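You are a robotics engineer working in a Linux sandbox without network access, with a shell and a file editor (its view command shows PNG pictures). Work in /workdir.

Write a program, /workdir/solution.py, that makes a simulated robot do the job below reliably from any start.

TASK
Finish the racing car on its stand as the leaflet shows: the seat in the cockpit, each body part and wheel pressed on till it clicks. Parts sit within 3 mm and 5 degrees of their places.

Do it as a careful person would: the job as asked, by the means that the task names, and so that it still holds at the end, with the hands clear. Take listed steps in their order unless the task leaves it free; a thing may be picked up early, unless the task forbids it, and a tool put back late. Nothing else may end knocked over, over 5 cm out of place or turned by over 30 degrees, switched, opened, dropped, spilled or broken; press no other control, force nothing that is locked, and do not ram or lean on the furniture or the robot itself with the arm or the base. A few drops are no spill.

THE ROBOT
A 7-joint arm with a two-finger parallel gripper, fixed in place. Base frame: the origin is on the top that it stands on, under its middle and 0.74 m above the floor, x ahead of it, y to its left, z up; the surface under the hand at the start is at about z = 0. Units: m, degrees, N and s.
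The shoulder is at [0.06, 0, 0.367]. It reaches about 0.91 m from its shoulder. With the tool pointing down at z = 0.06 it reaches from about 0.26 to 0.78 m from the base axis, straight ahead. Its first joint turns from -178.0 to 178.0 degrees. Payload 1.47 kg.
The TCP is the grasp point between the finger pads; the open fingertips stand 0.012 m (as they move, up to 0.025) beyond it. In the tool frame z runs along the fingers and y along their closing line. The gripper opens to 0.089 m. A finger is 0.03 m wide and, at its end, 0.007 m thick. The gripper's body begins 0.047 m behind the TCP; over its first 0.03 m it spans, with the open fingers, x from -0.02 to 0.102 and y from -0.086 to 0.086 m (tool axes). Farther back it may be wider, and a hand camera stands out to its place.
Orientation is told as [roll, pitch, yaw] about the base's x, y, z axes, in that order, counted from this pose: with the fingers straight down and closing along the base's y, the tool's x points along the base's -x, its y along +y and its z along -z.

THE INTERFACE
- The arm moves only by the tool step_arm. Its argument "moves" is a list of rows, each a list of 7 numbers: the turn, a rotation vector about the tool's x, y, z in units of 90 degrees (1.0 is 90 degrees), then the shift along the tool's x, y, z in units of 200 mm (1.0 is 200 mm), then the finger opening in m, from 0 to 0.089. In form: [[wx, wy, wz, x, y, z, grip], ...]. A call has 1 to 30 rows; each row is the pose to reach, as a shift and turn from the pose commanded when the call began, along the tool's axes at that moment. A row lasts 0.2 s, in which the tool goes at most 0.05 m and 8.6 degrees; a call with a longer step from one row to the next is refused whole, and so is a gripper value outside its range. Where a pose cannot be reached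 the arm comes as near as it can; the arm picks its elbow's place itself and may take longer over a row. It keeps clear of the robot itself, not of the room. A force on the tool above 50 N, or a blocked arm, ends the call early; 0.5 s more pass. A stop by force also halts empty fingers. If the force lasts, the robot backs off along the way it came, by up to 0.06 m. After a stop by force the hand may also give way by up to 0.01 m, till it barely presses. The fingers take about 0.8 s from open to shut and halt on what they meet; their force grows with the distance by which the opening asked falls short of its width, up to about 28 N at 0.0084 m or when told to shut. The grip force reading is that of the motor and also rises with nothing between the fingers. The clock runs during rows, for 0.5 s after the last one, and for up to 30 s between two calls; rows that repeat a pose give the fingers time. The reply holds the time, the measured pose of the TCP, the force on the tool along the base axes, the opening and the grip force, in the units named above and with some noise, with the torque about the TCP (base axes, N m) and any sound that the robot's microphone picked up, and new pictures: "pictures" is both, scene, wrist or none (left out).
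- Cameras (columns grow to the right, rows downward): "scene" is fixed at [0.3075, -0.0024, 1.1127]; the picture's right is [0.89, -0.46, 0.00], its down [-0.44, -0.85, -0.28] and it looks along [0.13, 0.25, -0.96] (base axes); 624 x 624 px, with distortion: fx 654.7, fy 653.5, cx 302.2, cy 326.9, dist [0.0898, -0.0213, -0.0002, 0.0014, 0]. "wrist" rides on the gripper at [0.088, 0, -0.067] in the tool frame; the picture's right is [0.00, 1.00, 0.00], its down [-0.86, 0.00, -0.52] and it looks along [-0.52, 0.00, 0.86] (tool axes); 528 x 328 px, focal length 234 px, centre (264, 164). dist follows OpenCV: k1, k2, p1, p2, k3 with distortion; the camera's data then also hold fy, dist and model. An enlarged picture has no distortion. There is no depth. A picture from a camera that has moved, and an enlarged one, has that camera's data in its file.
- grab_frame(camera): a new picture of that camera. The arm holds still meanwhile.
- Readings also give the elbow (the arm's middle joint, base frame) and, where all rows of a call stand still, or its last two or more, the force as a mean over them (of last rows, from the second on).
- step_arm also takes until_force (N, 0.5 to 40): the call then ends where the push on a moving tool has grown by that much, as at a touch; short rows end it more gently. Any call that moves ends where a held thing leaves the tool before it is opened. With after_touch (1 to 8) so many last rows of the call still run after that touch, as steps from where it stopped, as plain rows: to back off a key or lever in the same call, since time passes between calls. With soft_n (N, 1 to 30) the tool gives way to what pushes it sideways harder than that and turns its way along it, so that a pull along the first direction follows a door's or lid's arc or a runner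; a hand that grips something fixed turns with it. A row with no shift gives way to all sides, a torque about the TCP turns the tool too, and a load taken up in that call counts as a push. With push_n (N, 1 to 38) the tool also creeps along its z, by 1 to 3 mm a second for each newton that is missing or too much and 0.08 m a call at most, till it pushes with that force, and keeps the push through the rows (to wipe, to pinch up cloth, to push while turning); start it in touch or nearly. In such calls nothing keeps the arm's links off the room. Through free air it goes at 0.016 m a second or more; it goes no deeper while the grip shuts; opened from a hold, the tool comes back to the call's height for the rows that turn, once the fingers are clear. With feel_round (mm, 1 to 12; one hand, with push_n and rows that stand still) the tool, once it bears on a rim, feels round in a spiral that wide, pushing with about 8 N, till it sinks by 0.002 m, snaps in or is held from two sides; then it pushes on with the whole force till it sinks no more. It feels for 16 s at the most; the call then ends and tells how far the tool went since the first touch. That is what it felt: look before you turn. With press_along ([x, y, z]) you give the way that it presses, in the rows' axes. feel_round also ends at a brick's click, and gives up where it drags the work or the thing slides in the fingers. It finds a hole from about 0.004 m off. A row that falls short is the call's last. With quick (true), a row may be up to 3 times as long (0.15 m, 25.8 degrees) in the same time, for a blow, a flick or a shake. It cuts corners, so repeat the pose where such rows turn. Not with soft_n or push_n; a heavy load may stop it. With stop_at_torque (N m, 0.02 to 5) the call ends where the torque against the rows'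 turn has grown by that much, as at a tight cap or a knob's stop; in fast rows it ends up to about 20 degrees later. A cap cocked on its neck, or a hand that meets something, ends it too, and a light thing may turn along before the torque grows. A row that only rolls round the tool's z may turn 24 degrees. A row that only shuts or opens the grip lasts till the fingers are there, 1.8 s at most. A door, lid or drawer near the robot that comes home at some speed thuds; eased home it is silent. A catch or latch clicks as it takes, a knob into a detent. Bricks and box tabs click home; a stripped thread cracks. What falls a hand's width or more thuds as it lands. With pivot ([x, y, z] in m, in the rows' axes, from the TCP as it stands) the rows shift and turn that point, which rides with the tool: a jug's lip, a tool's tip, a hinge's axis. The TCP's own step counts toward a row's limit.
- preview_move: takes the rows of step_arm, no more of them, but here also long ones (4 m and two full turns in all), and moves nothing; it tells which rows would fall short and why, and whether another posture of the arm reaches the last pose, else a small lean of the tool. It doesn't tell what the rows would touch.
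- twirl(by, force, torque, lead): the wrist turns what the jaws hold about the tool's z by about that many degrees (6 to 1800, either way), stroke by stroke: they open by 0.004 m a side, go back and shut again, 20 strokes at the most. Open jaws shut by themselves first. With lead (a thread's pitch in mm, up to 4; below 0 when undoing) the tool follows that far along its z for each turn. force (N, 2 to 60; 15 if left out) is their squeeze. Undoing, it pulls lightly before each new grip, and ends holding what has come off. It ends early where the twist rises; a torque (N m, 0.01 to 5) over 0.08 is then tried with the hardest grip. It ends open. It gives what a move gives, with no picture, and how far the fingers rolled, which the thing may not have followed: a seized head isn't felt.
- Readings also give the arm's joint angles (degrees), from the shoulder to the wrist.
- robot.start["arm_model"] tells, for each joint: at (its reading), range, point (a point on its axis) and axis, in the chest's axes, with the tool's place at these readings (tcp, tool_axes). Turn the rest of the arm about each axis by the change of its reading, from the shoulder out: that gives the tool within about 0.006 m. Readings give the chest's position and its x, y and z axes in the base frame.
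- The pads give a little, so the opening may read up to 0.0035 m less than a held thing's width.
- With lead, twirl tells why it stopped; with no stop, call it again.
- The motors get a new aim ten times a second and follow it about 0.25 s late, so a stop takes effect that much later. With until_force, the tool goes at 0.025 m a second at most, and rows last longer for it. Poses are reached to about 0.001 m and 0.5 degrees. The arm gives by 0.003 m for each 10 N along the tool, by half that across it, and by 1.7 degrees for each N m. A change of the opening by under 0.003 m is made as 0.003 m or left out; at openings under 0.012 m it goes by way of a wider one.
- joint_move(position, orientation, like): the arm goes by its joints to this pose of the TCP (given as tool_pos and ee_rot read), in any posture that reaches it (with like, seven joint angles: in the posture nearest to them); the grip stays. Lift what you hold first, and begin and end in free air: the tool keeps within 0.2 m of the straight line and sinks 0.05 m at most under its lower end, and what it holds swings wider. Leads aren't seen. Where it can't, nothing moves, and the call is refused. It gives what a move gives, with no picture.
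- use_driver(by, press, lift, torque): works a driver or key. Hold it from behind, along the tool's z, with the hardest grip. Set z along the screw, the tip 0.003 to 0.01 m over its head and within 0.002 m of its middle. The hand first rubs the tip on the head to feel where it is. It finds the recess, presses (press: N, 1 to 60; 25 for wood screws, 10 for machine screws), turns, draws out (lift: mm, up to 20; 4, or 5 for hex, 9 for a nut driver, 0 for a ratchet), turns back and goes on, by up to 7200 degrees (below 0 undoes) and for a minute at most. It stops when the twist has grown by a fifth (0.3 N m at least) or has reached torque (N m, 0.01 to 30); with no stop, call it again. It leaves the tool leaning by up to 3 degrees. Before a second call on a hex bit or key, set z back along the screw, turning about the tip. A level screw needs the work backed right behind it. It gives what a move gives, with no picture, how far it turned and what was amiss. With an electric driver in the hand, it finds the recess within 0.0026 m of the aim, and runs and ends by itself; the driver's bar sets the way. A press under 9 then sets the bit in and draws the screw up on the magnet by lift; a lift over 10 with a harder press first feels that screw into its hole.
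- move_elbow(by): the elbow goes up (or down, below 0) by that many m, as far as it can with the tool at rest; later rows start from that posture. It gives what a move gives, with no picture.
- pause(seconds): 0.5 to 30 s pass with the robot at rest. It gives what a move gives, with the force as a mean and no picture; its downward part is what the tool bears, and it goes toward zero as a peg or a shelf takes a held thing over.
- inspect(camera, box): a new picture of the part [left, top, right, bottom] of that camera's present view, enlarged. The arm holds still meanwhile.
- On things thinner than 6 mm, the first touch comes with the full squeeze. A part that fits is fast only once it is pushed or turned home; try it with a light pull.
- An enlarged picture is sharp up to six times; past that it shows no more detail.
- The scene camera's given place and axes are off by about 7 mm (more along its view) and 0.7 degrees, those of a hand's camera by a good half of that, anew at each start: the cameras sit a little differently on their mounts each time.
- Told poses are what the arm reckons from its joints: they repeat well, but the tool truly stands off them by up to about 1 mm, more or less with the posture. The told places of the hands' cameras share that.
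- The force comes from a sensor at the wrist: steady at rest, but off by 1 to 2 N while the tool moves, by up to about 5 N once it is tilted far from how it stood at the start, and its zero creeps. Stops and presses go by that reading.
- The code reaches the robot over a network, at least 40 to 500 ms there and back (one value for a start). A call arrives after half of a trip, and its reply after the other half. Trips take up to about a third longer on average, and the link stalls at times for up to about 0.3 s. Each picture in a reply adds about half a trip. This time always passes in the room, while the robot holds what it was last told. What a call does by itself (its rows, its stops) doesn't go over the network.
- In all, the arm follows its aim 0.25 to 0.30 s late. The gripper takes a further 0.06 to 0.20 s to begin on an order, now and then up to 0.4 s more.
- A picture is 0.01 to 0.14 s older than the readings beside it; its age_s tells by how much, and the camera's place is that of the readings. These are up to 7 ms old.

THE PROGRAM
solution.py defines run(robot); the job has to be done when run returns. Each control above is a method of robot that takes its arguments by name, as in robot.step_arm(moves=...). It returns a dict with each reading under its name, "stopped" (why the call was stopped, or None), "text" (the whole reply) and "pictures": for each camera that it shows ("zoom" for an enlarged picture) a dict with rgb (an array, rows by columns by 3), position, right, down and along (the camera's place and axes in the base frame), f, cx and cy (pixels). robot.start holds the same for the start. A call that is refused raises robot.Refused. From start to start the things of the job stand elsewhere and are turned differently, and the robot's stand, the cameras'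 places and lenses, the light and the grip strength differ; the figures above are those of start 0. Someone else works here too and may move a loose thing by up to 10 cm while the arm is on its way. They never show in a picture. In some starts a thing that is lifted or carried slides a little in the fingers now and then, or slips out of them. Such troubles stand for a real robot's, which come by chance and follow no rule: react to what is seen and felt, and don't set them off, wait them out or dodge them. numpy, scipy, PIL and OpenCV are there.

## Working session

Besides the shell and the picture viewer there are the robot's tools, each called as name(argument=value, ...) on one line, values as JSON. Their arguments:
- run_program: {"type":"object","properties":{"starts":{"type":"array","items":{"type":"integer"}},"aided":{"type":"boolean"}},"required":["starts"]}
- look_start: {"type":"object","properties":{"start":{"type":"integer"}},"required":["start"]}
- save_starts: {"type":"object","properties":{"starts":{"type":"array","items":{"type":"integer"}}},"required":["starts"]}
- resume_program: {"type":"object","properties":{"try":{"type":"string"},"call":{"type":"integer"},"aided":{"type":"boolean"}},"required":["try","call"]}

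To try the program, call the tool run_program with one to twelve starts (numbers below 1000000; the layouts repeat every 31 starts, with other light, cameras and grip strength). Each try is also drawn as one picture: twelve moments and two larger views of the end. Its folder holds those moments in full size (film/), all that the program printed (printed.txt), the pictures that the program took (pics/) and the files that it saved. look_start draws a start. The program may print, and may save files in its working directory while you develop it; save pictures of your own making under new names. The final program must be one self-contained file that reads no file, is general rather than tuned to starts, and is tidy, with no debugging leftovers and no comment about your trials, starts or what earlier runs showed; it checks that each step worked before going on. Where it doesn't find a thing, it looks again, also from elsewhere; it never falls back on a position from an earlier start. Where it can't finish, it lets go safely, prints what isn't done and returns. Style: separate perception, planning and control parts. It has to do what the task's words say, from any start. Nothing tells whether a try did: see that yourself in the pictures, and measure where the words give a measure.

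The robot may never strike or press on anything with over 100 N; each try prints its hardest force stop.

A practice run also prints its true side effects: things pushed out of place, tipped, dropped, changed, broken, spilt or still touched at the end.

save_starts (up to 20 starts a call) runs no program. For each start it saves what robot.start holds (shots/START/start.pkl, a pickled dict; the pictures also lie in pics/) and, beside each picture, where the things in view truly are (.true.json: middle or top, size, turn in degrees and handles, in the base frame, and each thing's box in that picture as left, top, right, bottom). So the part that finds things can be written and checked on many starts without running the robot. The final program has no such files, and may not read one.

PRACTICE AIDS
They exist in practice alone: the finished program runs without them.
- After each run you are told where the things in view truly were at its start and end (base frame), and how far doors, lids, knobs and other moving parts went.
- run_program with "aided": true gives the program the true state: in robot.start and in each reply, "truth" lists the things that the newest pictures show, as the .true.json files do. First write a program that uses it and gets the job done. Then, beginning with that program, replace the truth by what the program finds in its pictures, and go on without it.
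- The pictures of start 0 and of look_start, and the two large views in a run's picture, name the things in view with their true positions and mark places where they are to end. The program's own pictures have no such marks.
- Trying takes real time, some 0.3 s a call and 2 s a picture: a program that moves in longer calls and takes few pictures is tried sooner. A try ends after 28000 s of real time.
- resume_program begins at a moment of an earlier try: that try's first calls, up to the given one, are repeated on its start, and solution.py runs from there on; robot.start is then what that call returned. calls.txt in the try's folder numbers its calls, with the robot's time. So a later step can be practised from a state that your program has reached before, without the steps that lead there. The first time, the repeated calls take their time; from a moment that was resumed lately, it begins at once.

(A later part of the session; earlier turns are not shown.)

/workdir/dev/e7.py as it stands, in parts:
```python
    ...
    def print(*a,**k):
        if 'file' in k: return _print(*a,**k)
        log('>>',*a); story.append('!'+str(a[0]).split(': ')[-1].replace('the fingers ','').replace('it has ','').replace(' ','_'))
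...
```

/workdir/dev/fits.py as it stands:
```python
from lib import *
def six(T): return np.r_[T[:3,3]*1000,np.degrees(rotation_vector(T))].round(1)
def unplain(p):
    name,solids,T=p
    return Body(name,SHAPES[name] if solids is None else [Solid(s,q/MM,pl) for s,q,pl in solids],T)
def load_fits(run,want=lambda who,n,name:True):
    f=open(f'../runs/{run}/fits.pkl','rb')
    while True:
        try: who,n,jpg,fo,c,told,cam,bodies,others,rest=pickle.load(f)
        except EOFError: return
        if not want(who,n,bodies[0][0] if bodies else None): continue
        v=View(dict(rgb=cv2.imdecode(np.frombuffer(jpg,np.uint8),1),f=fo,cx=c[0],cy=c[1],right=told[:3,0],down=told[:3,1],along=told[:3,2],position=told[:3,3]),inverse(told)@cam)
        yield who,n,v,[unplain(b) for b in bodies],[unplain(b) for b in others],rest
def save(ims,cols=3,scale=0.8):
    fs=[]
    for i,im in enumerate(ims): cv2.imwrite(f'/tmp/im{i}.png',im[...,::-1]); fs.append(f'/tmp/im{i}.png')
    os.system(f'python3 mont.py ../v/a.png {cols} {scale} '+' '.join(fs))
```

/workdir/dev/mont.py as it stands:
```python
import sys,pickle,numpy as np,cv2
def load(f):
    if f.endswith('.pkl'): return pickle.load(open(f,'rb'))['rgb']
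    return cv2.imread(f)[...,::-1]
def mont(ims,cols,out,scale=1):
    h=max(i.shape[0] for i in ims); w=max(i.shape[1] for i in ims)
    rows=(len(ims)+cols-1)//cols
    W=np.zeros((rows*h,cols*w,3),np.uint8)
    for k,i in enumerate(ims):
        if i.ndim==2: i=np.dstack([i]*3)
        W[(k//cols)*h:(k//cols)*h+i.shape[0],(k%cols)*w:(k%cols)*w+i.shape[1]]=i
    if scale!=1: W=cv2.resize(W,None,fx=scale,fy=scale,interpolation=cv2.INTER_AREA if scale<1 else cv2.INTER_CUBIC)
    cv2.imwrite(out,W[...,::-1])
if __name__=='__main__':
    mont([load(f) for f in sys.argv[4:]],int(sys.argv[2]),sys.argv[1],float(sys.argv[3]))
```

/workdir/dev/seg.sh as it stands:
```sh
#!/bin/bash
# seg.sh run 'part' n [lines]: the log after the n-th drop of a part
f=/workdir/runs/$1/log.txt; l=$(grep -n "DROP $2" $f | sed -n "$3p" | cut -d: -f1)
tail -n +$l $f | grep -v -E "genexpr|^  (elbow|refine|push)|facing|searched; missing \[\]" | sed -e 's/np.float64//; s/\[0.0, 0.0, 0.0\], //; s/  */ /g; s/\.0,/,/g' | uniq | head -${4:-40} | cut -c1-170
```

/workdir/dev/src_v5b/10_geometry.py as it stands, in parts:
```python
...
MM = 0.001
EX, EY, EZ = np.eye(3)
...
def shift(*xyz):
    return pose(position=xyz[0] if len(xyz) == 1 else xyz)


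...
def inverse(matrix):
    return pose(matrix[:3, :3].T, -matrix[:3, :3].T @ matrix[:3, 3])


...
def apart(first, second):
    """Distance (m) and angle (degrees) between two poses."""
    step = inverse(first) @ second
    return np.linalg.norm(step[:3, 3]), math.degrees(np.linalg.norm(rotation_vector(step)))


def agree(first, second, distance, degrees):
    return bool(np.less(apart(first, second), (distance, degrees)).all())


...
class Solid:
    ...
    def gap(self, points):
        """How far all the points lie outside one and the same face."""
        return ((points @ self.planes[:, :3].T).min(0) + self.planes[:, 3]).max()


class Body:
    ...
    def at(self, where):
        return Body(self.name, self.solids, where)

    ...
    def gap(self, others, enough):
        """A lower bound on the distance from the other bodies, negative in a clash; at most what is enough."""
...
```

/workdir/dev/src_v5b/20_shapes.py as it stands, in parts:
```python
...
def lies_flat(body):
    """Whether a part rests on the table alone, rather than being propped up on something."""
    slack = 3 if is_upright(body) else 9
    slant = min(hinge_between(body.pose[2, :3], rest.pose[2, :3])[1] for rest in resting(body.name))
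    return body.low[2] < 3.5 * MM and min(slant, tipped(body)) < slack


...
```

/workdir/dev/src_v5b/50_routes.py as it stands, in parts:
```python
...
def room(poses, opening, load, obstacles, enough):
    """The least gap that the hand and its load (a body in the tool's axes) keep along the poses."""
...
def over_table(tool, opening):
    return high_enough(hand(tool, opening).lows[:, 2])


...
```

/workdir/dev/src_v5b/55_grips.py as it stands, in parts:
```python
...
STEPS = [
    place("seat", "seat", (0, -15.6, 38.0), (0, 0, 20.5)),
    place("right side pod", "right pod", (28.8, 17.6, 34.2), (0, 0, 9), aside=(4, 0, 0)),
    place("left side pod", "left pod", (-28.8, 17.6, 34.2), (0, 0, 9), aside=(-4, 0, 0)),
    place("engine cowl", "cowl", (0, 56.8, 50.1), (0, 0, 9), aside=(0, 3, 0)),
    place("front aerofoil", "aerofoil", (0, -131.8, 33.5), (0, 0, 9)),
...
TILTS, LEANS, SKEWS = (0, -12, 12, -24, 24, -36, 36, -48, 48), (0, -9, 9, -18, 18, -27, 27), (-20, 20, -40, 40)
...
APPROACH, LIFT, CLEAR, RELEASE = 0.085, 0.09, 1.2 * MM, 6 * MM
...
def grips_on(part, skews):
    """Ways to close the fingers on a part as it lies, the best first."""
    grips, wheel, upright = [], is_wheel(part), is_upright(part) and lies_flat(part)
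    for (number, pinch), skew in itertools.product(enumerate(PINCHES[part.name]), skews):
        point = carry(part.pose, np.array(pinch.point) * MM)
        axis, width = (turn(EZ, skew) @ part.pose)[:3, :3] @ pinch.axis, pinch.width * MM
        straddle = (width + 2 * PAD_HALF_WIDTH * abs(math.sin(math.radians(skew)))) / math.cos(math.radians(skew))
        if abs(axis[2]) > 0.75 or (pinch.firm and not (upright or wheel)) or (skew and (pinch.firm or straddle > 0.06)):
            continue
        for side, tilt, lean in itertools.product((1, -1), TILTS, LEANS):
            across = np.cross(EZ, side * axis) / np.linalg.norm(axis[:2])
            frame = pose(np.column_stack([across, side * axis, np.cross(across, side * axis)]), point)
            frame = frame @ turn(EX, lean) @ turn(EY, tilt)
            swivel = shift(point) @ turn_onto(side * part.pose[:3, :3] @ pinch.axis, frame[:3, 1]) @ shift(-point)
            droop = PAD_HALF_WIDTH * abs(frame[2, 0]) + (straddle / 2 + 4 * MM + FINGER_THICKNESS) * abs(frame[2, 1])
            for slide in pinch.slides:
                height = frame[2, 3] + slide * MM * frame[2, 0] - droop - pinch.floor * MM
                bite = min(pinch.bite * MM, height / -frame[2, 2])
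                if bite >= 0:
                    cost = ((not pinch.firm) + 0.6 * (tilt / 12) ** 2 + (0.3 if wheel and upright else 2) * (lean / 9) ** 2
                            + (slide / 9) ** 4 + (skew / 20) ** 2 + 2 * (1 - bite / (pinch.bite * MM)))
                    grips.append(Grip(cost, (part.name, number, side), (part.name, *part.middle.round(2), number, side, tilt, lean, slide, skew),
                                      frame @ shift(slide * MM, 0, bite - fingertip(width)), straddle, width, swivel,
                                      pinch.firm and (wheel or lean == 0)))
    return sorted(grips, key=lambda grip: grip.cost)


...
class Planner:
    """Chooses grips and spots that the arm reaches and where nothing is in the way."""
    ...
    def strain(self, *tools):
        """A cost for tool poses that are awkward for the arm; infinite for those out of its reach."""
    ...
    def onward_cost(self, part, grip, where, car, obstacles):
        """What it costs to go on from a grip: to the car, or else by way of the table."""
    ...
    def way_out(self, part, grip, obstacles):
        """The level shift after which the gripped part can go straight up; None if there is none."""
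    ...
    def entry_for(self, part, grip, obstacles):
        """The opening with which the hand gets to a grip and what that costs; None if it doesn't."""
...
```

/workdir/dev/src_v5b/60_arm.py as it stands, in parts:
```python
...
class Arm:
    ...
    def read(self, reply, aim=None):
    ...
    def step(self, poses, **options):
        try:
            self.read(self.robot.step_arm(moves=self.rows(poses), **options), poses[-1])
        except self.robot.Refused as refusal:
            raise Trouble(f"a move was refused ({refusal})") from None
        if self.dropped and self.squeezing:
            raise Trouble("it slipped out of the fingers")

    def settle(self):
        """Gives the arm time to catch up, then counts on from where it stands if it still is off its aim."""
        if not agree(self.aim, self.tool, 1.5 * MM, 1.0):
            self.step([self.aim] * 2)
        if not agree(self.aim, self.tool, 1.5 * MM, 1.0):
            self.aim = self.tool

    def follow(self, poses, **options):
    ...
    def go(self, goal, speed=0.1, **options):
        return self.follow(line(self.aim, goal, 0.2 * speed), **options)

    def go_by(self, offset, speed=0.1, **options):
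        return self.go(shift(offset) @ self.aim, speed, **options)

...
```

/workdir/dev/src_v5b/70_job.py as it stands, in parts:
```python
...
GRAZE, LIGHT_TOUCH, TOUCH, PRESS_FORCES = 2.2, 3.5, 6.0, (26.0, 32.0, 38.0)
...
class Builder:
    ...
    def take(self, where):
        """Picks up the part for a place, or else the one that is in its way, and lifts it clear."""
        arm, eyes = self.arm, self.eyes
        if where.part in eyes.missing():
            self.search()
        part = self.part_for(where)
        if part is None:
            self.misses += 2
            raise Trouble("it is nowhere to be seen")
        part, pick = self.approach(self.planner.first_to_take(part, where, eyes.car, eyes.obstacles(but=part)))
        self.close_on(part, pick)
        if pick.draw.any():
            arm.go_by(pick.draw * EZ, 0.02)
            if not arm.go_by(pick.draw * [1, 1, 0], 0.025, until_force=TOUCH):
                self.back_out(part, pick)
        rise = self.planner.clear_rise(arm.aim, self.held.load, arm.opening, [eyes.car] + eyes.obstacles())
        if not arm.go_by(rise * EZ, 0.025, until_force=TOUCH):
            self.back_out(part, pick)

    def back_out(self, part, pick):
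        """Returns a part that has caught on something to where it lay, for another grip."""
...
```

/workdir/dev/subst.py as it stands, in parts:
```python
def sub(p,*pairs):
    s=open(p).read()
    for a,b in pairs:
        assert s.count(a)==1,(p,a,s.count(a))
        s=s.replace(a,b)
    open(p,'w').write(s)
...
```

```bash
cd /workdir; python3 - <<'E'
exec(open('dev/subst.py').read())
sub('src/55_grips.py',
("""                    cost = ((not pinch.firm) + 0.6 * (tilt / 12) ** 2 + (0.3 if wheel and upright else 2) * (lean / 9) ** 2
                            + (slide / 9) ** 4 + (skew / 20) ** 2 + 2 * (1 - bite / (pinch.bite * MM)))
""","""                    cost = ((not pinch.firm) + 0.6 * (tilt / 12) ** 2 + (0.3 if wheel and upright else 2) * (lean / 9) ** 2
                            + 20 * upright * axis[2] ** 2 + (slide / 9) ** 4 + (skew / 20) ** 2
                            + 2 * (1 - bite / (pinch.bite * MM)))
"""))
sub('src/60_arm.py',
("""        if not agree(self.aim, self.tool, 1.5 * MM, 1.0):
            self.step([self.aim] * 2)
        if not agree(self.aim, self.tool, 1.5 * MM, 1.0):
            self.aim = self.tool
""","""        while not agree(self.aim, self.tool, 1.5 * MM, 1.0):
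            off = apart(self.aim, self.tool)[0]
            self.step([self.aim] * 2)
            if apart(self.aim, self.tool)[0] > off - MM:
                break
        if not agree(self.aim, self.tool, 1.5 * MM, 1.0):
            self.aim = self.tool
"""))
sub('src/70_job.py',
("""        if not arm.go_by(rise * EZ, 0.025, until_force=TOUCH):
            self.back_out(part, pick)
""","""        lifted = shift(rise * EZ) @ arm.aim
        if not any(arm.go(lifted, 0.025, until_force=TOUCH) for _ in range(2)):
            self.back_out(part, pick)
"""))
E
dev/seg.sh 046_start1 seat 1 70 | cut -c1-220; ls runs/046_start1 | head -5; ls runs/046_start1 | wc -l
```

```text
 DROP seat [ -1.42 -14.28 75.23 0. 0. 0. ]
== seat True call 65 t 69.2
 travel -> [ 41.01 0.44 0.42 180. -0. -27. ] j [22, -28, 17, 137, 13, 44, -10.0] call 67
 forgot front wheel 18
 rec#19 [0.42, 0.302, 0.015] ('seat', [0.4204, 0.3023, 0.0616], -0.7, 1, 0.82)
 rec#20 [0.252, 0.377, 0.015] ('front wheel', [0.2554, 0.3758, 0.021], 179.9, 1, 0.92)
 pick seat ((1, 1, 0, 0, 0, 0), 0.0338, False)
 travel -> [ 40.66 0.48 0.18 131.33 0.61 0.69] j [24, 15, 17, 124, -6, 42, -45.0] call 77
 fit#21 refine seat sup 0.81 moved [-1.05 6.81 12.25 -1.73 -2.8 2.28]
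 pick seat ((1, 1, 0, 0, 0, 0), 0.0338, False)
 travel -> [ 41.8 0.48 0.2 130.17 -1.2 -1.42] j [25, 12, 18, 126, -8, 41, -44.0] call 82
 fit#22 refine seat sup 0.80 moved [-1.25 3.29 2.01 -7.85 -2.79 2.72]
 pick seat ((1, 1, 0, 0, 0, 0), 0.0338, False)
 close_on (1, 1, 0, 0, 0, 0) 0.0198
 fit#23 refine seat sup 0.69 moved [-2.45 4.71 1.97 -5.96 -3.66 1.21]
 opening 0.034
>> seat: it has been moved
 pick seat ((3, -1, 0, 0, 0, 0), 0.0285, False)
 travel -> [ 45.52 0.5 0.2 221.03 -12.27 10.68] j [44, 23, 7, 106, -16, 63, 55.0] call 91
 fit#24 refine seat sup 0.40 moved [ 2.93 -5.33 -4.93 -1.5 -9.78 -1.32]
 rec#25 [0.416, 0.317, 0.092] ('seat', [0.4197, 0.3153, 0.0523], 176.5, 0.98, 0.56)
 pick seat ((3, 1, 0, 0, 0, 0), 0.0285, False)
 travel -> [ 37.88 0.46 0.18 221.42 8.72 -7.69] j [26, 8, 10, 137, 16, 29, 25.0] call 96
 fit#26 refine seat sup 0.42 moved [-0.62 0.62 0.32 6.06 -3.08 1.91]
 rec#27 [0.42, 0.312, 0.067] ('seat', [0.4194, 0.303, 0.0524], -177.4, 0.98, 0.59)
 pick seat ((3, 1, 0, 0, 0, 0), 0.0285, False)
 travel -> [ 40.62 0.48 0.19 217.97 -5.65 4.41] j [36, 16, 7, 121, -10, 48, 47.0] call 101
 fit#28 refine seat sup 0.56 moved [-0.6 0.51 -2.29 -4.87 -0.34 0.43]
 rec#29 [0.422, 0.304, 0.07] ('seat', [0.4209, 0.3152, 0.0559], 176.2, 0.97, 0.51)
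 pick seat ((3, 1, 0, 0, 0, 0), 0.0285, False)
 close_on (3, 1, 0, 0, 0, 0) 0.0145
 fit#30 refine seat sup 0.58 moved [-1.51 5.28 -0.46 24.59 -0.34 -8.03]
 rec#31 [0.421, 0.303, 0.067] ('seat', [0.4178, 0.3148, 0.051], 175.2, 0.97, 0.59)
 opening 0.0288
>> seat: it has been moved
 pick seat ((1, -1, 0, 0, 0, 0), 0.0338, False)
 travel -> [ 38.81 0.48 0.17 132.2 5.12 5.65] j [16, 20, 22, 120, -3, 47, -47.0] call 111
 fit#32 refine seat sup 0.61 moved [ 2.69 5.08 7.91 -0.07 -3.01 -1.67]
 rec#33 [0.419, 0.311, 0.066] ('seat', [0.4225, 0.3109, 0.082], 177.3, -0.84, 0.91)
 pick seat ((2, -1, -48, 0, 0, 0), 0.0338, False)
 travel -> [ 32.06 0.42 0.15 308.41 39.92 -26.81] j [0, 14, 15, 143, 82, 43, 37.0] call 117
 fit#34 refine seat sup 0.90 moved [ 0.52 11.87 -8.68 -11.72 -5.75 -0.58]
 pick seat ((2, 1, -12, 0, 9, 0), 0.0338, False)
 travel -> [ 43.85 0.5 0.17 139.64 -10.4 6.89] j [30, 24, 19, 113, -22, 53, -21.0] call 124
 fit#35 refine seat sup 0.51 moved [-1.47 -8.52 -4.52 -4.85 6. 2.85]
 rec#36 [0.422, 0.312, 0.067] ('seat', [0.4207, 0.3108, 0.0716], -179.8, -0.55, 0.93)
 pick seat ((2, -1, -24, 0, 0, 0), 0.0338, False)
 travel -> [ 35.51 0.44 0.16 308.25 19.93 -13.47] j [21, 8, 10, 141, 47, 27, 82.0] call 129
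 fit#37 refine seat sup 0.75 moved [ 0.91 3.23 -4.96 -21.55 -3.92 -0.21]
 pick seat ((5, 1, 0, 0, 0, 0), 0.0497, False)
 travel -> [ 37.14 0.45 0.17 218.79 9.35 -7.51] j [21, 9, 14, 138, 17, 28, 21.0] call 134
 fit#38 refine seat sup 0.37 moved [ 3.13 2.08 0.99 4.84 -1.27 3.1 ]
 rec#39 [0.421, 0.296, 0.06] ('seat', [0.4209, 0.2898, 0.069], 156.9, -0.17, 0.42)
 rec#40 [0.396, 0.314, 0.015] ('seat', [0.4209, 0.29, 0.0692], 165, -0.19, 0.49)
 pick seat None
>> seat: no grip is to be had
 travel -> [ 49.54 0.51 0.29 119.22 0. 0. ] j [25, 10, 26, 111, -5, 60, -57.0] call 140
 rec#41 [0.431, 0.274, 0.015] ('seat', [0.4174, 0.3115, 0.0798], -177.6, -0.8, 0.84)
 pick seat ((2, -1, -36, -9, 0, 0), 0.0338, False)
 travel -> [ 33.2 0.44 0.16 295.29 33.03 -14.36] j [11, 12, 10, 137, 59, 39, 53.0] call 147
 fit#42 refine seat sup 0.69 moved [-1.92 12.75 -9.77 5.3 2.68 2.35]
 pick seat ((4, 1, 0, 9, 0, 0), 0.0417, False)
 travel -> [ 45.55 0.5 0.16 219.3 -16.8 13.75] j [44, 30, 8, 103, -21, 64, 58.0] call 152
 fit#43 refine seat sup 0.17 moved [ 5.7 -5.11 -6.09 -9.22 -12.41 -4.22]
 rec#44 [0.419, 0.315, 0.062] ('seat', [0.4253, 0.3105, 0.0776], 173.6, -0.69, 0.68)
 pick seat ((2, -1, -36, 18, 0, 0), 0.0338, False)
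 travel -> [ 36.13 0.42 0.16 327.36 18.27 -31.04] j [17, 4, 19, 149, 104, 17, 46.0] call 157
 fit#45 refine seat sup 0.51 moved [ -1.69 -3.46 0.28 -15.23 8.06 0.85]
 rec#46 [0.417, 0.3, 0.073] ('seat', [0.421, 0.3073, 0.0477], 170.8, 0.99, 0.51)
 pick seat ((2, -1, -12, 9, 9, 0), 0.0338, False)
calls.txt
film
film.png
fits.pkl
log.txt
113
```

```bash
cd /workdir; cat dev/e7.py; cat dev/e6.py; cat dev/seg.sh dev/sum.sh
```

```text
# drop every part several times on free table, at a random slant, and see whether it is got back into a firm grip
import zlib
def rest_of(b):
    d=-b.pose[2,:3]; r=[-x.pose[2,:3]@d for x in resting(b.name)]
    return 0 if is_upright(b) else int(np.argmax(r))
def run(robot):
    _B.append(_Count(robot)); B=Builder(_B[0]); arm,eyes=B.arm,B.eyes
    rng=np.random.default_rng(zlib.crc32(robot.start['pictures']['wrist']['rgb'].tobytes())+SEED)
    B.get_bearings(); B.search(); eyes.note_cradles(); story=[]
    global print
    P0=print
    def print(*a,**k):
        if 'file' in k: return _print(*a,**k)
        log('>>',*a); story.append('!'+str(a[0]).split(': ')[-1].replace('the fingers ','').replace('it has ','').replace(' ','_'))
    co=B.close_on
    def close_on(part,pick):
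        story.append(f'{rest_of(part)}'+'p'*(not lies_flat(part)) if part.name==cur[0] else f'({part.name})'); log('  close_on',pick.grip.key[4:],pick.grip.width)
        try: co(part,pick)
        finally: log('   opening',arm.opening)
    B.close_on=close_on; cur=[None]
    def drop(where):
        load=B.held.load; wheel=is_wheel(load)
        for _ in range(0 if HOVER else 200):
            spot=carry(eyes.car.pose,[rng.uniform(-XR,XR),rng.uniform(*YR),0])
            sl=SLANT if not wheel else 60
            g=from_polar(bearing(spot),math.dist(spot[:2],SHOULDER[:2]),0.2,rng.uniform(60,300),*rng.uniform(-sl,sl,2))
            if SIDE: g=from_polar(*to_polar(g)[:4])@turn(EX,rng.choice([-70,70]))
            g=shift(0,0,(rng.uniform(*HEIGHT) if not wheel else 0.012)-load.at(g@load.pose).low[2])@g
            b=load.at(g@load.pose); col=b.at(shift(0,0,-b.low[2])@b.pose)
            near=col.gap([eyes.car],0.03)
            if (math.dist(spot[:2],SHOULDER[:2])>0.3 and B.planner.strain(g)<1 and over_table(g,B.held.width+0.03) and room([g],B.held.width+0.03,load,[eyes.car]+eyes.obstacles(),0.01)>=0.01
                and (near<0 if ONCAR else near>=0.03) and col.gap(eyes.obstacles(),0.03)>=0.03): break
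        if HOVER:
            g=shift(*rng.uniform(-0.002,0.002,2),0)@shift(-rng.uniform(0,0.015)*inward_at(where,eyes.car.pose))@B.holding_at(where,eyes.car.pose,where.hover); b=load.at(g@load.pose)
        B.travel(g); arm.set_grip(B.held.width+0.03); log('  DROP',load.name,six(inverse(eyes.car.pose)@b.pose))
        eyes.may_be_tipped.add(load.name); B.held,B.last_spot=None,arm.tool[:3,3]
    mount=B.mount
    ss=B.planner.spare_spots
    def spare_spots(*a):
        for s in ss(*a):
            log(f'  stance to {rest_of(s.rest)} fall {s.fall:.0f} lean {np.degrees(np.arccos(-s.tool[2,2])):.0f} side {s.tool[2,1]:.2f} x {s.tool[2,0]:.2f}'); story.append(f'>{rest_of(s.rest)}/{s.fall:.0f}'); yield s
    B.planner.spare_spots=spare_spots
    lg=B.let_go
    def let_go(*r):
        import sys
        if not SNAP or sys._getframe(1).f_code.co_name!='lower' or arm.tool[2,2]<-0.87: return lg(*r)
        b=B.held.load.at(arm.tool@B.held.load.pose)
        def snap(t): log('   snap',_overlay(eyes.close_up(np.concatenate(b.points),0.04),[b],[],t))
        snap('touch'); lg(); snap('open'); arm.go_by(r[0]/5,0.04); snap('back1'); arm.go_by(r[0]/5,0.04); snap('back2'); arm.go_by(r[0]*0.6,0.04); snap('back5')
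    B.let_go=let_go
    for where in STEPS:
        if ONLY and where.part not in ONLY: continue
        cur[0]=where.part; out=[]
        for k in range(K.get(where.part,0),-1,-1):
            B.mount=drop if k else mount; story.clear(); ok=B.finish(where); out.append(' '.join(story)+('' if ok else ' FAILED'))
            if not ok: break
        if len(out)>1 or not ok: _print(where.title,'|',' | '.join(out[1:] if ok else out))
        if not ok:
            B.stand_clear(); B.travel(B.lookout_pose(bearing(eyes.car.middle))); v=eyes.look(); _overlay(v,[],[],'failed')
            break
    B.stand_clear()
SEED,SLANT,HEIGHT,XR,YR,ONCAR=0,15,(0.06,0.095),0.04,(-0.14,0.13),True
HOVER=True; SNAP=False; SIDE=False; ONLY=None
K={'seat':1,'right pod':1,'left pod':1,'cowl':1,'aerofoil':1,'nose':1,'spoiler':1,'front wheel':1,'rear wheel':1}

# fault injection: a flipped wrist once, and one drop of each part at a random point of its carry
import zlib
def run(robot):
    _B.append(_Count(robot)); B=Builder(_B[0]); arm,eyes=B.arm,B.eyes
    rng=np.random.default_rng(zlib.crc32(robot.start['pictures']['wrist']['rgb'].tobytes())+SEED)
    B.get_bearings(); B.search(); eyes.note_cradles()
    if FLIP:
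        g=from_polar(arm.polar()[0],0.4,0.35,150); B.travel(g); j=B.planner.joints.solve(g); arm.swing(g,np.r_[j[:4],j[4]-170,-j[5],j[6]+170]); _print('flipped',arm.joints)
    fol=arm.follow; state={'armed':False}
    def follow(poses,**k):
        import sys
        if state['armed'] and B.held and sys._getframe(1).f_code.co_name=='travel' and len(poses)>2:
            state['armed']=False; n=int(rng.integers(max(1,int(len(poses)*LATE)),len(poses)+1))
            fol(poses[:n-1]); g=arm.grip; arm.squeezing=False; arm.grip=g+0.03; arm.step(poses[n-1:n+1])
            log('  DROP',B.held.load.name,six(inverse(eyes.car.pose)@arm.tool@B.held.load.pose)); arm.grip=g; arm.step([arm.aim]*2)
            raise Trouble('INJECTED')
        return fol(poses,**k)
    arm.follow=follow
    for where in STEPS:
        state['armed']=rng.random()<RATE
        if not B.finish(where):
            _print('FAILED',where.title); B.stand_clear()
            B.travel(B.lookout_pose(bearing(eyes.car.middle))); v=eyes.view_of(eyes.car); _overlay(v,[],[],'failed')
            break
    B.stand_clear()
SEED,FLIP,RATE,LATE=0,True,1.0,0.0
#!/bin/bash
# seg.sh run 'part' n [lines]: the log after the n-th drop of a part
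f=/workdir/runs/$1/log.txt; l=$(grep -n "DROP $2" $f | sed -n "$3p" | cut -d: -f1)
tail -n +$l $f | grep -v -E "genexpr|^  (elbow|refine|push)|facing|searched; missing \[\]" | sed -e 's/np.float64//; s/\[0.0, 0.0, 0.0\], //; s/  */ /g; s/\.0,/,/g' | uniq | head -${4:-40} | cut -c1-170
#!/bin/bash
# compact per-run summary
for d in "$@"; do echo "#### $d"; python3 - "$d" <<'P'
import sys,re
L=open(sys.argv[1]+'/log.txt').read().split('\n')
cur=[]; out=[]
for l in L:
    if l.startswith('>>'): cur.append('!'+l[3:].split(':')[-1])
    elif 'heard' in l: cur.append(('h'+l.split('heard:')[1].split('/')[0].strip()[:12]+'@'+(re.search(r"until_force': ([\d]+)",l) or [0,'-'])[1]).replace('snap@26',''))
    elif l.startswith('  feel'): cur.append('f'+l.split()[1])
    elif l.startswith('  set down'): cur.append('SD')
    elif l.startswith('  slid'): cur.append('slid')
    elif l.startswith('  searched'): cur.append('S'+l.split('missing')[1].strip().replace('[]',''))
    elif 'flipped True' in l: cur.append('FLIP')
    elif l.startswith('  on car'):
        v=[float(x) for x in re.findall(r'-?\d+\.\d*',l)]
        cur.append(('ok' if 'True' in l else 'BAD')+(f'{sum(x*x for x in v[:3])**.5:.1f}/{sum(x*x for x in v[3:])**.5:.1f}' if v else ''))
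    elif l.startswith('=='):
        w=l[3:].split(' call ')[0]; out.append(''.join(x[0] for x in w.split()[:-1])+('' if w.endswith('True') else ' FAILED')+'['+' '.join(cur)+']'); cur=[]
print(' '.join(out),' '.join(cur))
P
done
```

```bash
cd /workdir/dev; d=../runs/046_start1; timeout 60 python3 mont.py ../v/a.png 3 0.9 $d/o019.jpg $d/o021.jpg $d/o022.jpg $d/o023.jpg $d/o025.jpg $d/o033.jpg $d/o034.jpg $d/o036.jpg $d/o037.jpg
```

```text
(no output)
```

View /workdir/v/a.png

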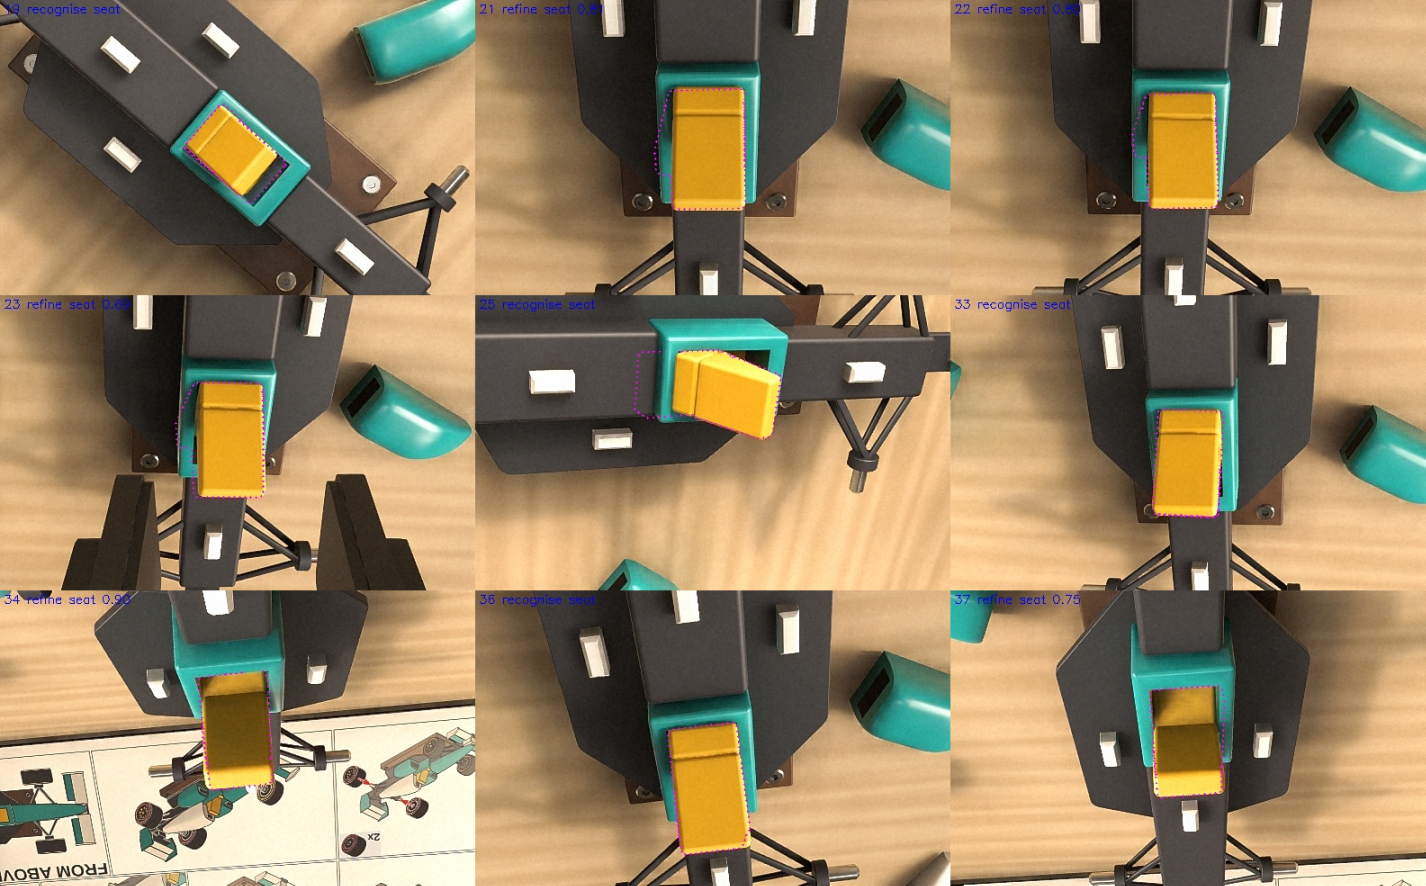

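```bash
cd /workdir; dev/seg.sh 046_start20 spoiler 1 40; ls runs/046_start20/o*.jpg | tail -8; cd dev; d=../runs/046_start20; timeout 60 python3 mont.py ../v/a.png 3 0.9 $(ls $d/o*.jpg | tail -6)
```

```text
 DROP spoiler [ -0.44 127.41 71.54 0. 0. 0. ]
== tail spoiler True call 620 t 900.9
 travel -> [ 47.5 0.44 0.42 180. -0. -27. ] j [63, -28, -14, 137, -10, 44, 7.0] call 622
 rec#117 [0.473, 0.465, 0.015] ('spoiler', [0.4713, 0.4411, 0.0078], 2.3, 0.28, 0.62)
 pick spoiler ((2, -1, 0, 9, -14, 0), 0.0705, [-0.045, 0, 0.002], False)
 travel -> [ 50.06 0.62 0.11 318.68 -6.57 -5.77] j [64, 42, -14, 97, 4, 37, 139.0] call 628
 fit#118 refine spoiler sup 0.59 moved [ 0.47 0.57 -0.33 -2.59 -0.78 -0.54]
 rec#119 [0.471, 0.461, 0.015] ('spoiler', [0.4716, 0.4414, 0.0084], -0.9, 0.23, 0.6)
 pick spoiler None
>> tail spoiler: no grip is to be had
 travel -> [ 55.4 0.6 0.3 117.1 0. 0. ] j [35, 29, 27, 86, -14, 68, -55.0] call 634
 rec#120 [0.471, 0.467, 0.015] ('spoiler', [0.4717, 0.4412, 0.0093], 1.9, 0.22, 0.76)
 pick spoiler None
>> tail spoiler: no grip is to be had
 travel -> [ 41.17 0.6 0.3 242.88 0. 0. ] j [40, 27, 2, 86, -1, 67, 63.0] call 639
 rec#121 [0.477, 0.464, 0.015] ('spoiler', [0.4711, 0.441, 0.0075], 0.5, 0.29, 0.63)
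 pick spoiler None
>> tail spoiler: no grip is to be had
 travel -> [ 48.27 0.44 0.42 180. 0. -27. ] j [43, -27, 4, 137, 3, 43, -3.0] call 644
 rec#122 [0.473, 0.465, 0.015] ('spoiler', [0.4713, 0.4409, 0.0078], 2.2, 0.28, 0.59)
 pick spoiler ((2, -1, 0, 9, -14, 0), 0.0705, [-0.045, 0, 0.002], False)
 travel -> [ 50.05 0.62 0.11 318.61 -6.59 -5.81] j [49, 41, 3, 98, -14, 37, 151.0] call 650
 fit#123 refine spoiler sup 0.68 moved [ 0.36 0.59 -0.39 -2.56 -0.23 -0.34]
 pick spoiler None
>> tail spoiler: no grip is to be had
 travel -> [ 55.4 0.6 0.3 117.11 0. 0. ] j [38, 28, 22, 86, -11, 68, -56.0] call 656
 rec#124 [0.471, 0.466, 0.015] ('spoiler', [0.4714, 0.441, 0.0093], 1.9, 0.22, 0.76)
 pick spoiler None
>> tail spoiler: no grip is to be had
== tail spoiler False call 659 t 982.0
 travel -> [ 55.4 0.42 0.3 117. 0. 0. ] j [30, -8, 24, 130, 4, 57, -66.0] call 662
 travel -> [ 37.21 0.44 0.42 180. -0. -27. ] j [15, -29, 19, 137, 15, 44, -11.0] call 665
 travel -> [ 37.26 0.42 0.42 180.06 0. 0. ] j [11, -12, 23, 114, 5, 78, -4.0] call 669
runs/046_start20/o118.jpg
runs/046_start20/o119.jpg
runs/046_start20/o120.jpg
runs/046_start20/o121.jpg
runs/046_start20/o122.jpg
runs/046_start20/o123.jpg
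runs/046_start20/o124.jpg
runs/046_start20/o125.jpg
```

View /workdir/v/a.png

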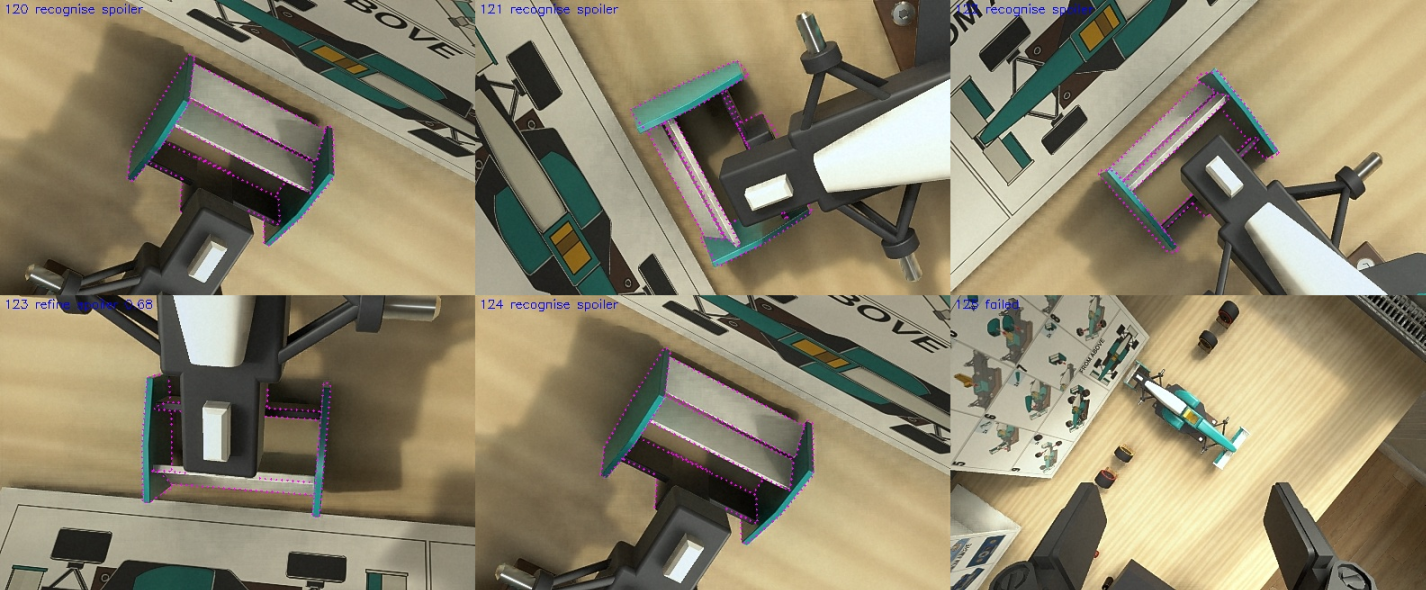

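```bash
cd /workdir/dev; ls; cat t_rec1.py; cat lib.py 2>/dev/null | head -50; cat t_plan.py | head -60
```

```text
base.py
build.sh
cal0.py
cal17.npy
cal25.npy
chassis.pkl
cowl.pkl
e1.py
e2.py
e3.py
e4.py
e5.py
e6.py
e7.py
e8.py
e_common.py
exp_head.py
exp_survey.py
fit_chassis.py
fit_more.py
fit_parts.py
fits.py
foil.pkl
hooks.py
layouts.py
lib.py
m2.py
mont.py
nose.pkl
overlay_scene.py
pod.pkl
rtyre.pkl
seat.pkl
seg.sh
spoiler.pkl
src_v1
src_v2
src_v3
src_v4
src_v5a
src_v5b
subst.py
sum.sh
t1.py
t2.py
t_chassis.py
t_false.py
t_mc.py
t_parts.py
t_plan.py
t_rec.py
t_rec1.py
t_route.py
t_seat.py
t_seat2.py
t_tint.py
t_tipped.py
t_why.py
t_why2.py
t_why3.py
t_why4.py
t_zone.py
tints.py
ytyre.pkl
from fits import *
import lib
_fit=fit
def f2(body,views,known,*a):
    b,s=_fit(body,views,known,*a); v=Evidence(views[0],known).judge([b],0)
    print('  ',body.name,f'{body.low[2]*1000:.0f}',lies_flat(body),six(b.pose),f'{s:.2f}',v and f'{v[0][0]:.0f} {v[0][1]:.2f}',could_lie(b,lies_flat(body),known)); return b,s
lib.fit=f2
for who,n,v,bodies,known,(spot,width,cands) in load_fits(sys.argv[1],lambda who,n,name: who=='recognise' and str(n) in sys.argv[2:]):
    print(n); b,s=recognise(v,spot,width,[unplain(c) for c in cands],known); print(b and six(b.pose))
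import glob,pickle,sys,os,time,json,numpy as np,cv2
np.set_printoptions(precision=3,suppress=True,linewidth=200)
for f in sorted(glob.glob('/workdir/src/*.py')):
    exec(compile(open(f).read(),f,'exec'))
from mont import mont
NAMES={'racing seat':'seat','right side pod':'right pod','left side pod':'left pod','engine cowl':'cowl','front aerofoil':'aerofoil','nose cone':'nose','tail spoiler':'spoiler','yellow-ringed slick tyre':'front wheel','red-ringed slick tyre':'rear wheel'}
def overlay(view,bodies,scale=1,others=()):
    im=cv2.resize(view.rgb.astype(np.uint8),None,fx=scale,fy=scale,interpolation=cv2.INTER_CUBIC)
    for b in bodies:
        if b.name in('hand','stand'):
            for ring,_ in silhouettes(view,b): cv2.polylines(im,[(ring*scale).clip(-3000,3000).astype(np.int32)],True,(0,255,0),1)
            continue
        o=Outline(view,b.solids,inverse(view.camera)@b.pose,[(c.solids,inverse(view.camera)@c.pose) for c in list(bodies)+list(others) if c is not b],4)
        for p in o.pixels: cv2.circle(im,tuple(int(v*16) for v in p*scale*1.0-0.5),12,(255,0,255),-1,8,4)
    return im
def load_pic(f):
    d=json.load(open(f[:-4]+'.json')); d['rgb']=cv2.imread(f)[...,::-1].copy(); return d
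from lib import *
from layouts import things
def scene(s):
    T=things(s); ty=[t for t in T if 'tyre' in t['name']]; c=np.mean([t['centre'][:2] for t in ty],0); ref=shift(*c,0)@turn(EZ,ty[0]['yaw'])@shift(0,-0.06,0)
    loose=[]; leaf=Body('leaflet',LEAFLET,ref@shift(0,0.16,0))
    for t in T:
        P=shift(*t['centre'][:2],0.0225 if 'tyre' in t['name'] else 0)@turn(EZ,t['yaw'])
        if 'tyre' in t['name'] and (inverse(ref)@P)[0,3]<0: P=P@turn(EZ,180)
        if t['name'] in NAMES: loose.append(Body(NAMES[t['name']],SHAPES[NAMES[t['name']]],P))
        if t['name']=='car leaflet': leaf=Body('leaflet',LEAFLET,P@shift(0,-0.0965,0))
    return Body('chassis',CHASSIS,ref),leaf,loose
if __name__=='__main__':
  for s in map(int,sys.argv[1:]) if len(sys.argv)>1 else range(31):
    st=pickle.load(open(f'../shots/{s}/start.pkl','rb')); P=Planner(st); car,leaf,loose=scene(s); out=[]; cradles=[Body('cradle',CRADLE,shift(*b.middle[:2],0)@turn(EZ,heading(b.pose))) for b in loose if is_wheel(b)]; t0=time.time()
    for w in STEPS:
        c=[b for b in loose if b.name==w.part and (not is_wheel(b) or ((inverse(car.pose)@b.pose)[0,3]>0)==(w.pose[0,3]>0))]
        if c:
            b=c[0]; loose.remove(b); obs=loose+[leaf,ROBOT_STAND]+cradles; k=P.pick(b,w,car,obs)
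            if k is None: o=P.first_to_take(b,w,car,obs); o=None if o is b else o; out.append(f'{w.title}: '+(f'BLOCKER {o.name} {P.pick(o,[q for q in STEPS if q.part==o.name][0],car,[q for q in obs if q is not o]+[b]) is not None}' if o else 'NONE'))
            else:
                note=''
                if k.grip.key[4]!=0 or k.grip.key[6:]!=(0,0,0,0): note+=str(k.grip.key[4:]).replace(' ','')
                if k.draw.any(): note+=f' draw{np.linalg.norm(k.draw)*1000:.0f}'
                b=b.at(k.grip.swivel@b.pose)
                if P.onward_cost(b,k.grip,w,car,obs)>=DETOUR: note+=' stage' if next(P.spare_spots(in_hand(b,k.grip.tool),k.grip.width,w,car,obs,b.middle),None) is not None else ' NOSPOT'
                if note: out.append(f'{w.title.split()[-1] if "wheel" not in w.title else w.title}:{note}')
        car=Body('chassis',car.solids+[Solid(x.stuff,carry(w.pose,x.points)/MM,x.plain) for x in SHAPES[w.part]],car.pose)
    print(s,'; '.join(out),f'[{time.time()-t0:.1f}s]',flush=True)
```

```bash
cd /workdir/dev; cat fits.py; cat t_why4.py | head -40
```

```text
from lib import *
def six(T): return np.r_[T[:3,3]*1000,np.degrees(rotation_vector(T))].round(1)
def unplain(p):
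    name,solids,T=p
    return Body(name,SHAPES[name] if solids is None else [Solid(s,q/MM,pl) for s,q,pl in solids],T)
def load_fits(run,want=lambda who,n,name:True):
    f=open(f'../runs/{run}/fits.pkl','rb')
    while True:
        try: who,n,jpg,fo,c,told,cam,bodies,others,rest=pickle.load(f)
        except EOFError: return
        if not want(who,n,bodies[0][0] if bodies else None): continue
        v=View(dict(rgb=cv2.imdecode(np.frombuffer(jpg,np.uint8),1),f=fo,cx=c[0],cy=c[1],right=told[:3,0],down=told[:3,1],along=told[:3,2],position=told[:3,3]),inverse(told)@cam)
        yield who,n,v,[unplain(b) for b in bodies],[unplain(b) for b in others],rest
def save(ims,cols=3,scale=0.8):
    fs=[]
    for i,im in enumerate(ims): cv2.imwrite(f'/tmp/im{i}.png',im[...,::-1]); fs.append(f'/tmp/im{i}.png')
    os.system(f'python3 mont.py ../v/a.png {cols} {scale} '+' '.join(fs))
exec(open('t_why.py').read().split("C=Counter()")[0])
import lib
from scipy.optimize import differential_evolution
leaf=Body('leaflet',[Solid("white", prism(span(210), [(0, 0), (141, 265), (146, 265), (160, 0)]))],leaf.pose@shift(0,0.006,0))
Y=[-50.3,-44.3,-34.2,-20.1,0,25.2,50.3]; HW=[4.3,6.1,7.85,9.5,11.1,12.5,13.6]; H=[4.5,6.9,9.8,12.85,15.7,17.4,17.85]
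def f(v,side,show=False):
    y,tilt,lean,skew=v; w=2*np.interp(y+5,Y,HW)*MM; h=np.interp(y,Y,H)*MM
    pt=carry(b.pose,[0,y*MM,0]); sw=shift(pt)@turn(EZ,skew)@shift(-pt); axis=(sw@b.pose)[:3,0]*side
    span_=(w+0.032*abs(sw[0,1]))/sw[0,0]; ac=np.cross(EZ,axis); F=pose(np.column_stack([ac,axis,np.cross(ac,axis)]),pt)@turn(EX,lean*side)@turn(EY,tilt*side)
    T=F@shift(-np.sign(F[2,0])*-0.0,0,0)
    # lowest pad corner at the point
    T=F@shift(np.sign(F[2,0])*0.014,0,-fingertip(w)); op=span_+0.0065
    low=min(hand(T,op).lows[:,2]); T=shift(0,0,0.001-low)@T
    tipc=carry(T,[[-np.sign(F[2,0])*0.016,s*w/2,fingertip(w)] for s in(1,-1)])[:,2].max()
    poses=[T@shift(0,0,-k) for k in(0,0.02,0.04,0.06,APPROACH)]
    gap=min(hand(t,op).gap([leaf],0.05) for t in poses)
    ang=P.joints.solve(T); overlap=0.6*h-tipc
    if show: print(v.round(1),'gap',gap*1000,'overlap',overlap*1000,ang,over_table(T,op))
    return -gap*1000+(50+math.dist(carry(T,[0,0,-0.3])[:2],SHOULDER[:2])*200-120 if ang is None else 0)+max(0,0.001-overlap)*8000+(0 if over_table(T,op) else 10)
for side in(1,-1):
  for sk in(0.01,45):
    r=differential_evolution(f,[(-40,45),(-55,0),(-25,10),(-sk,sk)],args=(side,),maxiter=18,popsize=10,seed=1,polish=False); f(r.x,side,True)
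```

```bash
cd /workdir/dev; cat > t_why5.py <<'E'
# t_why5.py RUN N START: why grips on the part of picture N are rejected
from fits import *
run,N,s=sys.argv[1],int(sys.argv[2]),int(sys.argv[3])
P=Planner(pickle.load(open(f'../shots/{s}/start.pkl','rb')))
for who,n,v,bodies,known,rest in load_fits(run,lambda who,n,name:n in(N,N-1,N+1) and who in('refine','recognise')):
    part=bodies[-1]; car=known[0]; obs=[b for b in known[1:] if b.name!='hand']; things=[car]+obs
    where=[w for w in STEPS if w.part==part.name][0]
    print(who,n,six(inverse(car.pose)@part.pose),lies_flat(part),[(o.name,round(part.gap([o],0.1)*1000,1)) for o in things if part.gap([o],0.1)<0.05])
    C=Counter(); ex={}
    for grip in grips_on(part,[0]+list(SKEWS)):
        num=grip.kind[1]
        if P.entry_for(part,grip,things) is None:
            op=grip.span+6.5*MM; poses=[grip.tool@shift(0,0,-k) for k in(0,0.02,0.04,0.06,APPROACH)]
            g={o.name:room(poses,op,None,[o],0.004) for o in things}; w=min(g,key=g.get)
            why='entry '+(w if g[w]<=CLEAR else 'table' if not over_table(grip.tool,op) else 'self'); 
            if g[w]<=CLEAR and over_table(grip.tool,op): ex[num]=max(ex.get(num,(-9,)),(round(g[w]*1000,1),w,grip.key[4:]))
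        elif P.strain(grip.tool,grip.tool@shift(0,0,-APPROACH))==math.inf: why='reach'
        else:
            gr=part.at(grip.swivel@part.pose)
            why='onward' if P.onward_cost(gr,grip,where,car,obs)==math.inf else 'swivel' if gr.gap(things,0)<part.gap(things,0) else 'wayout' if P.way_out(gr,grip,things) is None else 'OK'
        C[num,why]+=1
    print(sorted(C.items())); print(ex)
E
timeout 400 python3 t_why5.py 046_start20 123 20
```

```text
recognise 122 [  0.8 125.6   7.7 -73.7  -0.8   1.4] True [('car', np.float64(11.6)), ('leaflet', np.float64(7.1))]
[((1, 'entry car'), 79), ((1, 'entry leaflet'), 167), ((1, 'entry self'), 3), ((1, 'wayout'), 13), ((2, 'OK'), 1), ((2, 'entry car'), 60), ((2, 'entry leaflet'), 82), ((2, 'entry self'), 2), ((2, 'wayout'), 13), ((5, 'entry car'), 233), ((5, 'entry leaflet'), 171), ((6, 'entry car'), 259), ((6, 'entry leaflet'), 161)]
{2: (np.float64(1.1), 'car', (2, 1, 24, 0, 14, 0)), 1: (np.float64(0.6), 'car', (1, 1, 24, 9, 9, 0)), 6: (np.float64(-2.6), 'leaflet', (6, 1, -12, 18, 14, 0)), 5: (np.float64(-3.0), 'leaflet', (5, 1, 12, 18, -9, 0))}
refine 123 [  1.  125.9   8.3 -76.3  -0.7   0.9] True [('car', np.float64(11.3)), ('leaflet', np.float64(6.4))]
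[((1, 'entry car'), 75), ((1, 'entry leaflet'), 162), ((1, 'entry self'), 1), ((1, 'wayout'), 12), ((2, 'entry car'), 55), ((2, 'entry leaflet'), 78), ((2, 'entry self'), 5), ((2, 'wayout'), 12), ((5, 'entry car'), 191), ((5, 'entry leaflet'), 165), ((6, 'entry car'), 200), ((6, 'entry leaflet'), 156)]
{2: (np.float64(1.1), 'car', (2, 1, 24, 0, 14, 0)), 1: (np.float64(0.8), 'leaflet', (1, 1, 24, -9, 9, 0)), 6: (np.float64(-4.2), 'car', (6, 1, -12, 18, 9, 20)), 5: (np.float64(-3.3), 'car', (5, 1, 36, 9, 9, 0))}
recognise 124 [  0.9 125.7   9.2 -77.2  -0.6   1.1] True [('car', np.float64(10.5)), ('leaflet', np.float64(6.8))]
[((1, 'entry car'), 75), ((1, 'entry leaflet'), 162), ((1, 'entry self'), 1), ((1, 'wayout'), 12), ((2, 'entry car'), 63), ((2, 'entry leaflet'), 86), ((2, 'entry self'), 5), ((2, 'wayout'), 12), ((5, 'entry car'), 246), ((5, 'entry leaflet'), 174), ((6, 'entry car'), 258), ((6, 'entry leaflet'), 190)]
{2: (np.float64(1.1), 'car', (2, -1, 0, 9, 0, 0)), 1: (np.float64(0.7), 'leaflet', (1, 1, 24, -9, 9, 0)), 6: (np.float64(-4.0), 'car', (6, 1, -24, 9, 0, 0)), 5: (np.float64(-2.6), 'car', (5, 1, 24, 9, 0, 0))}
```

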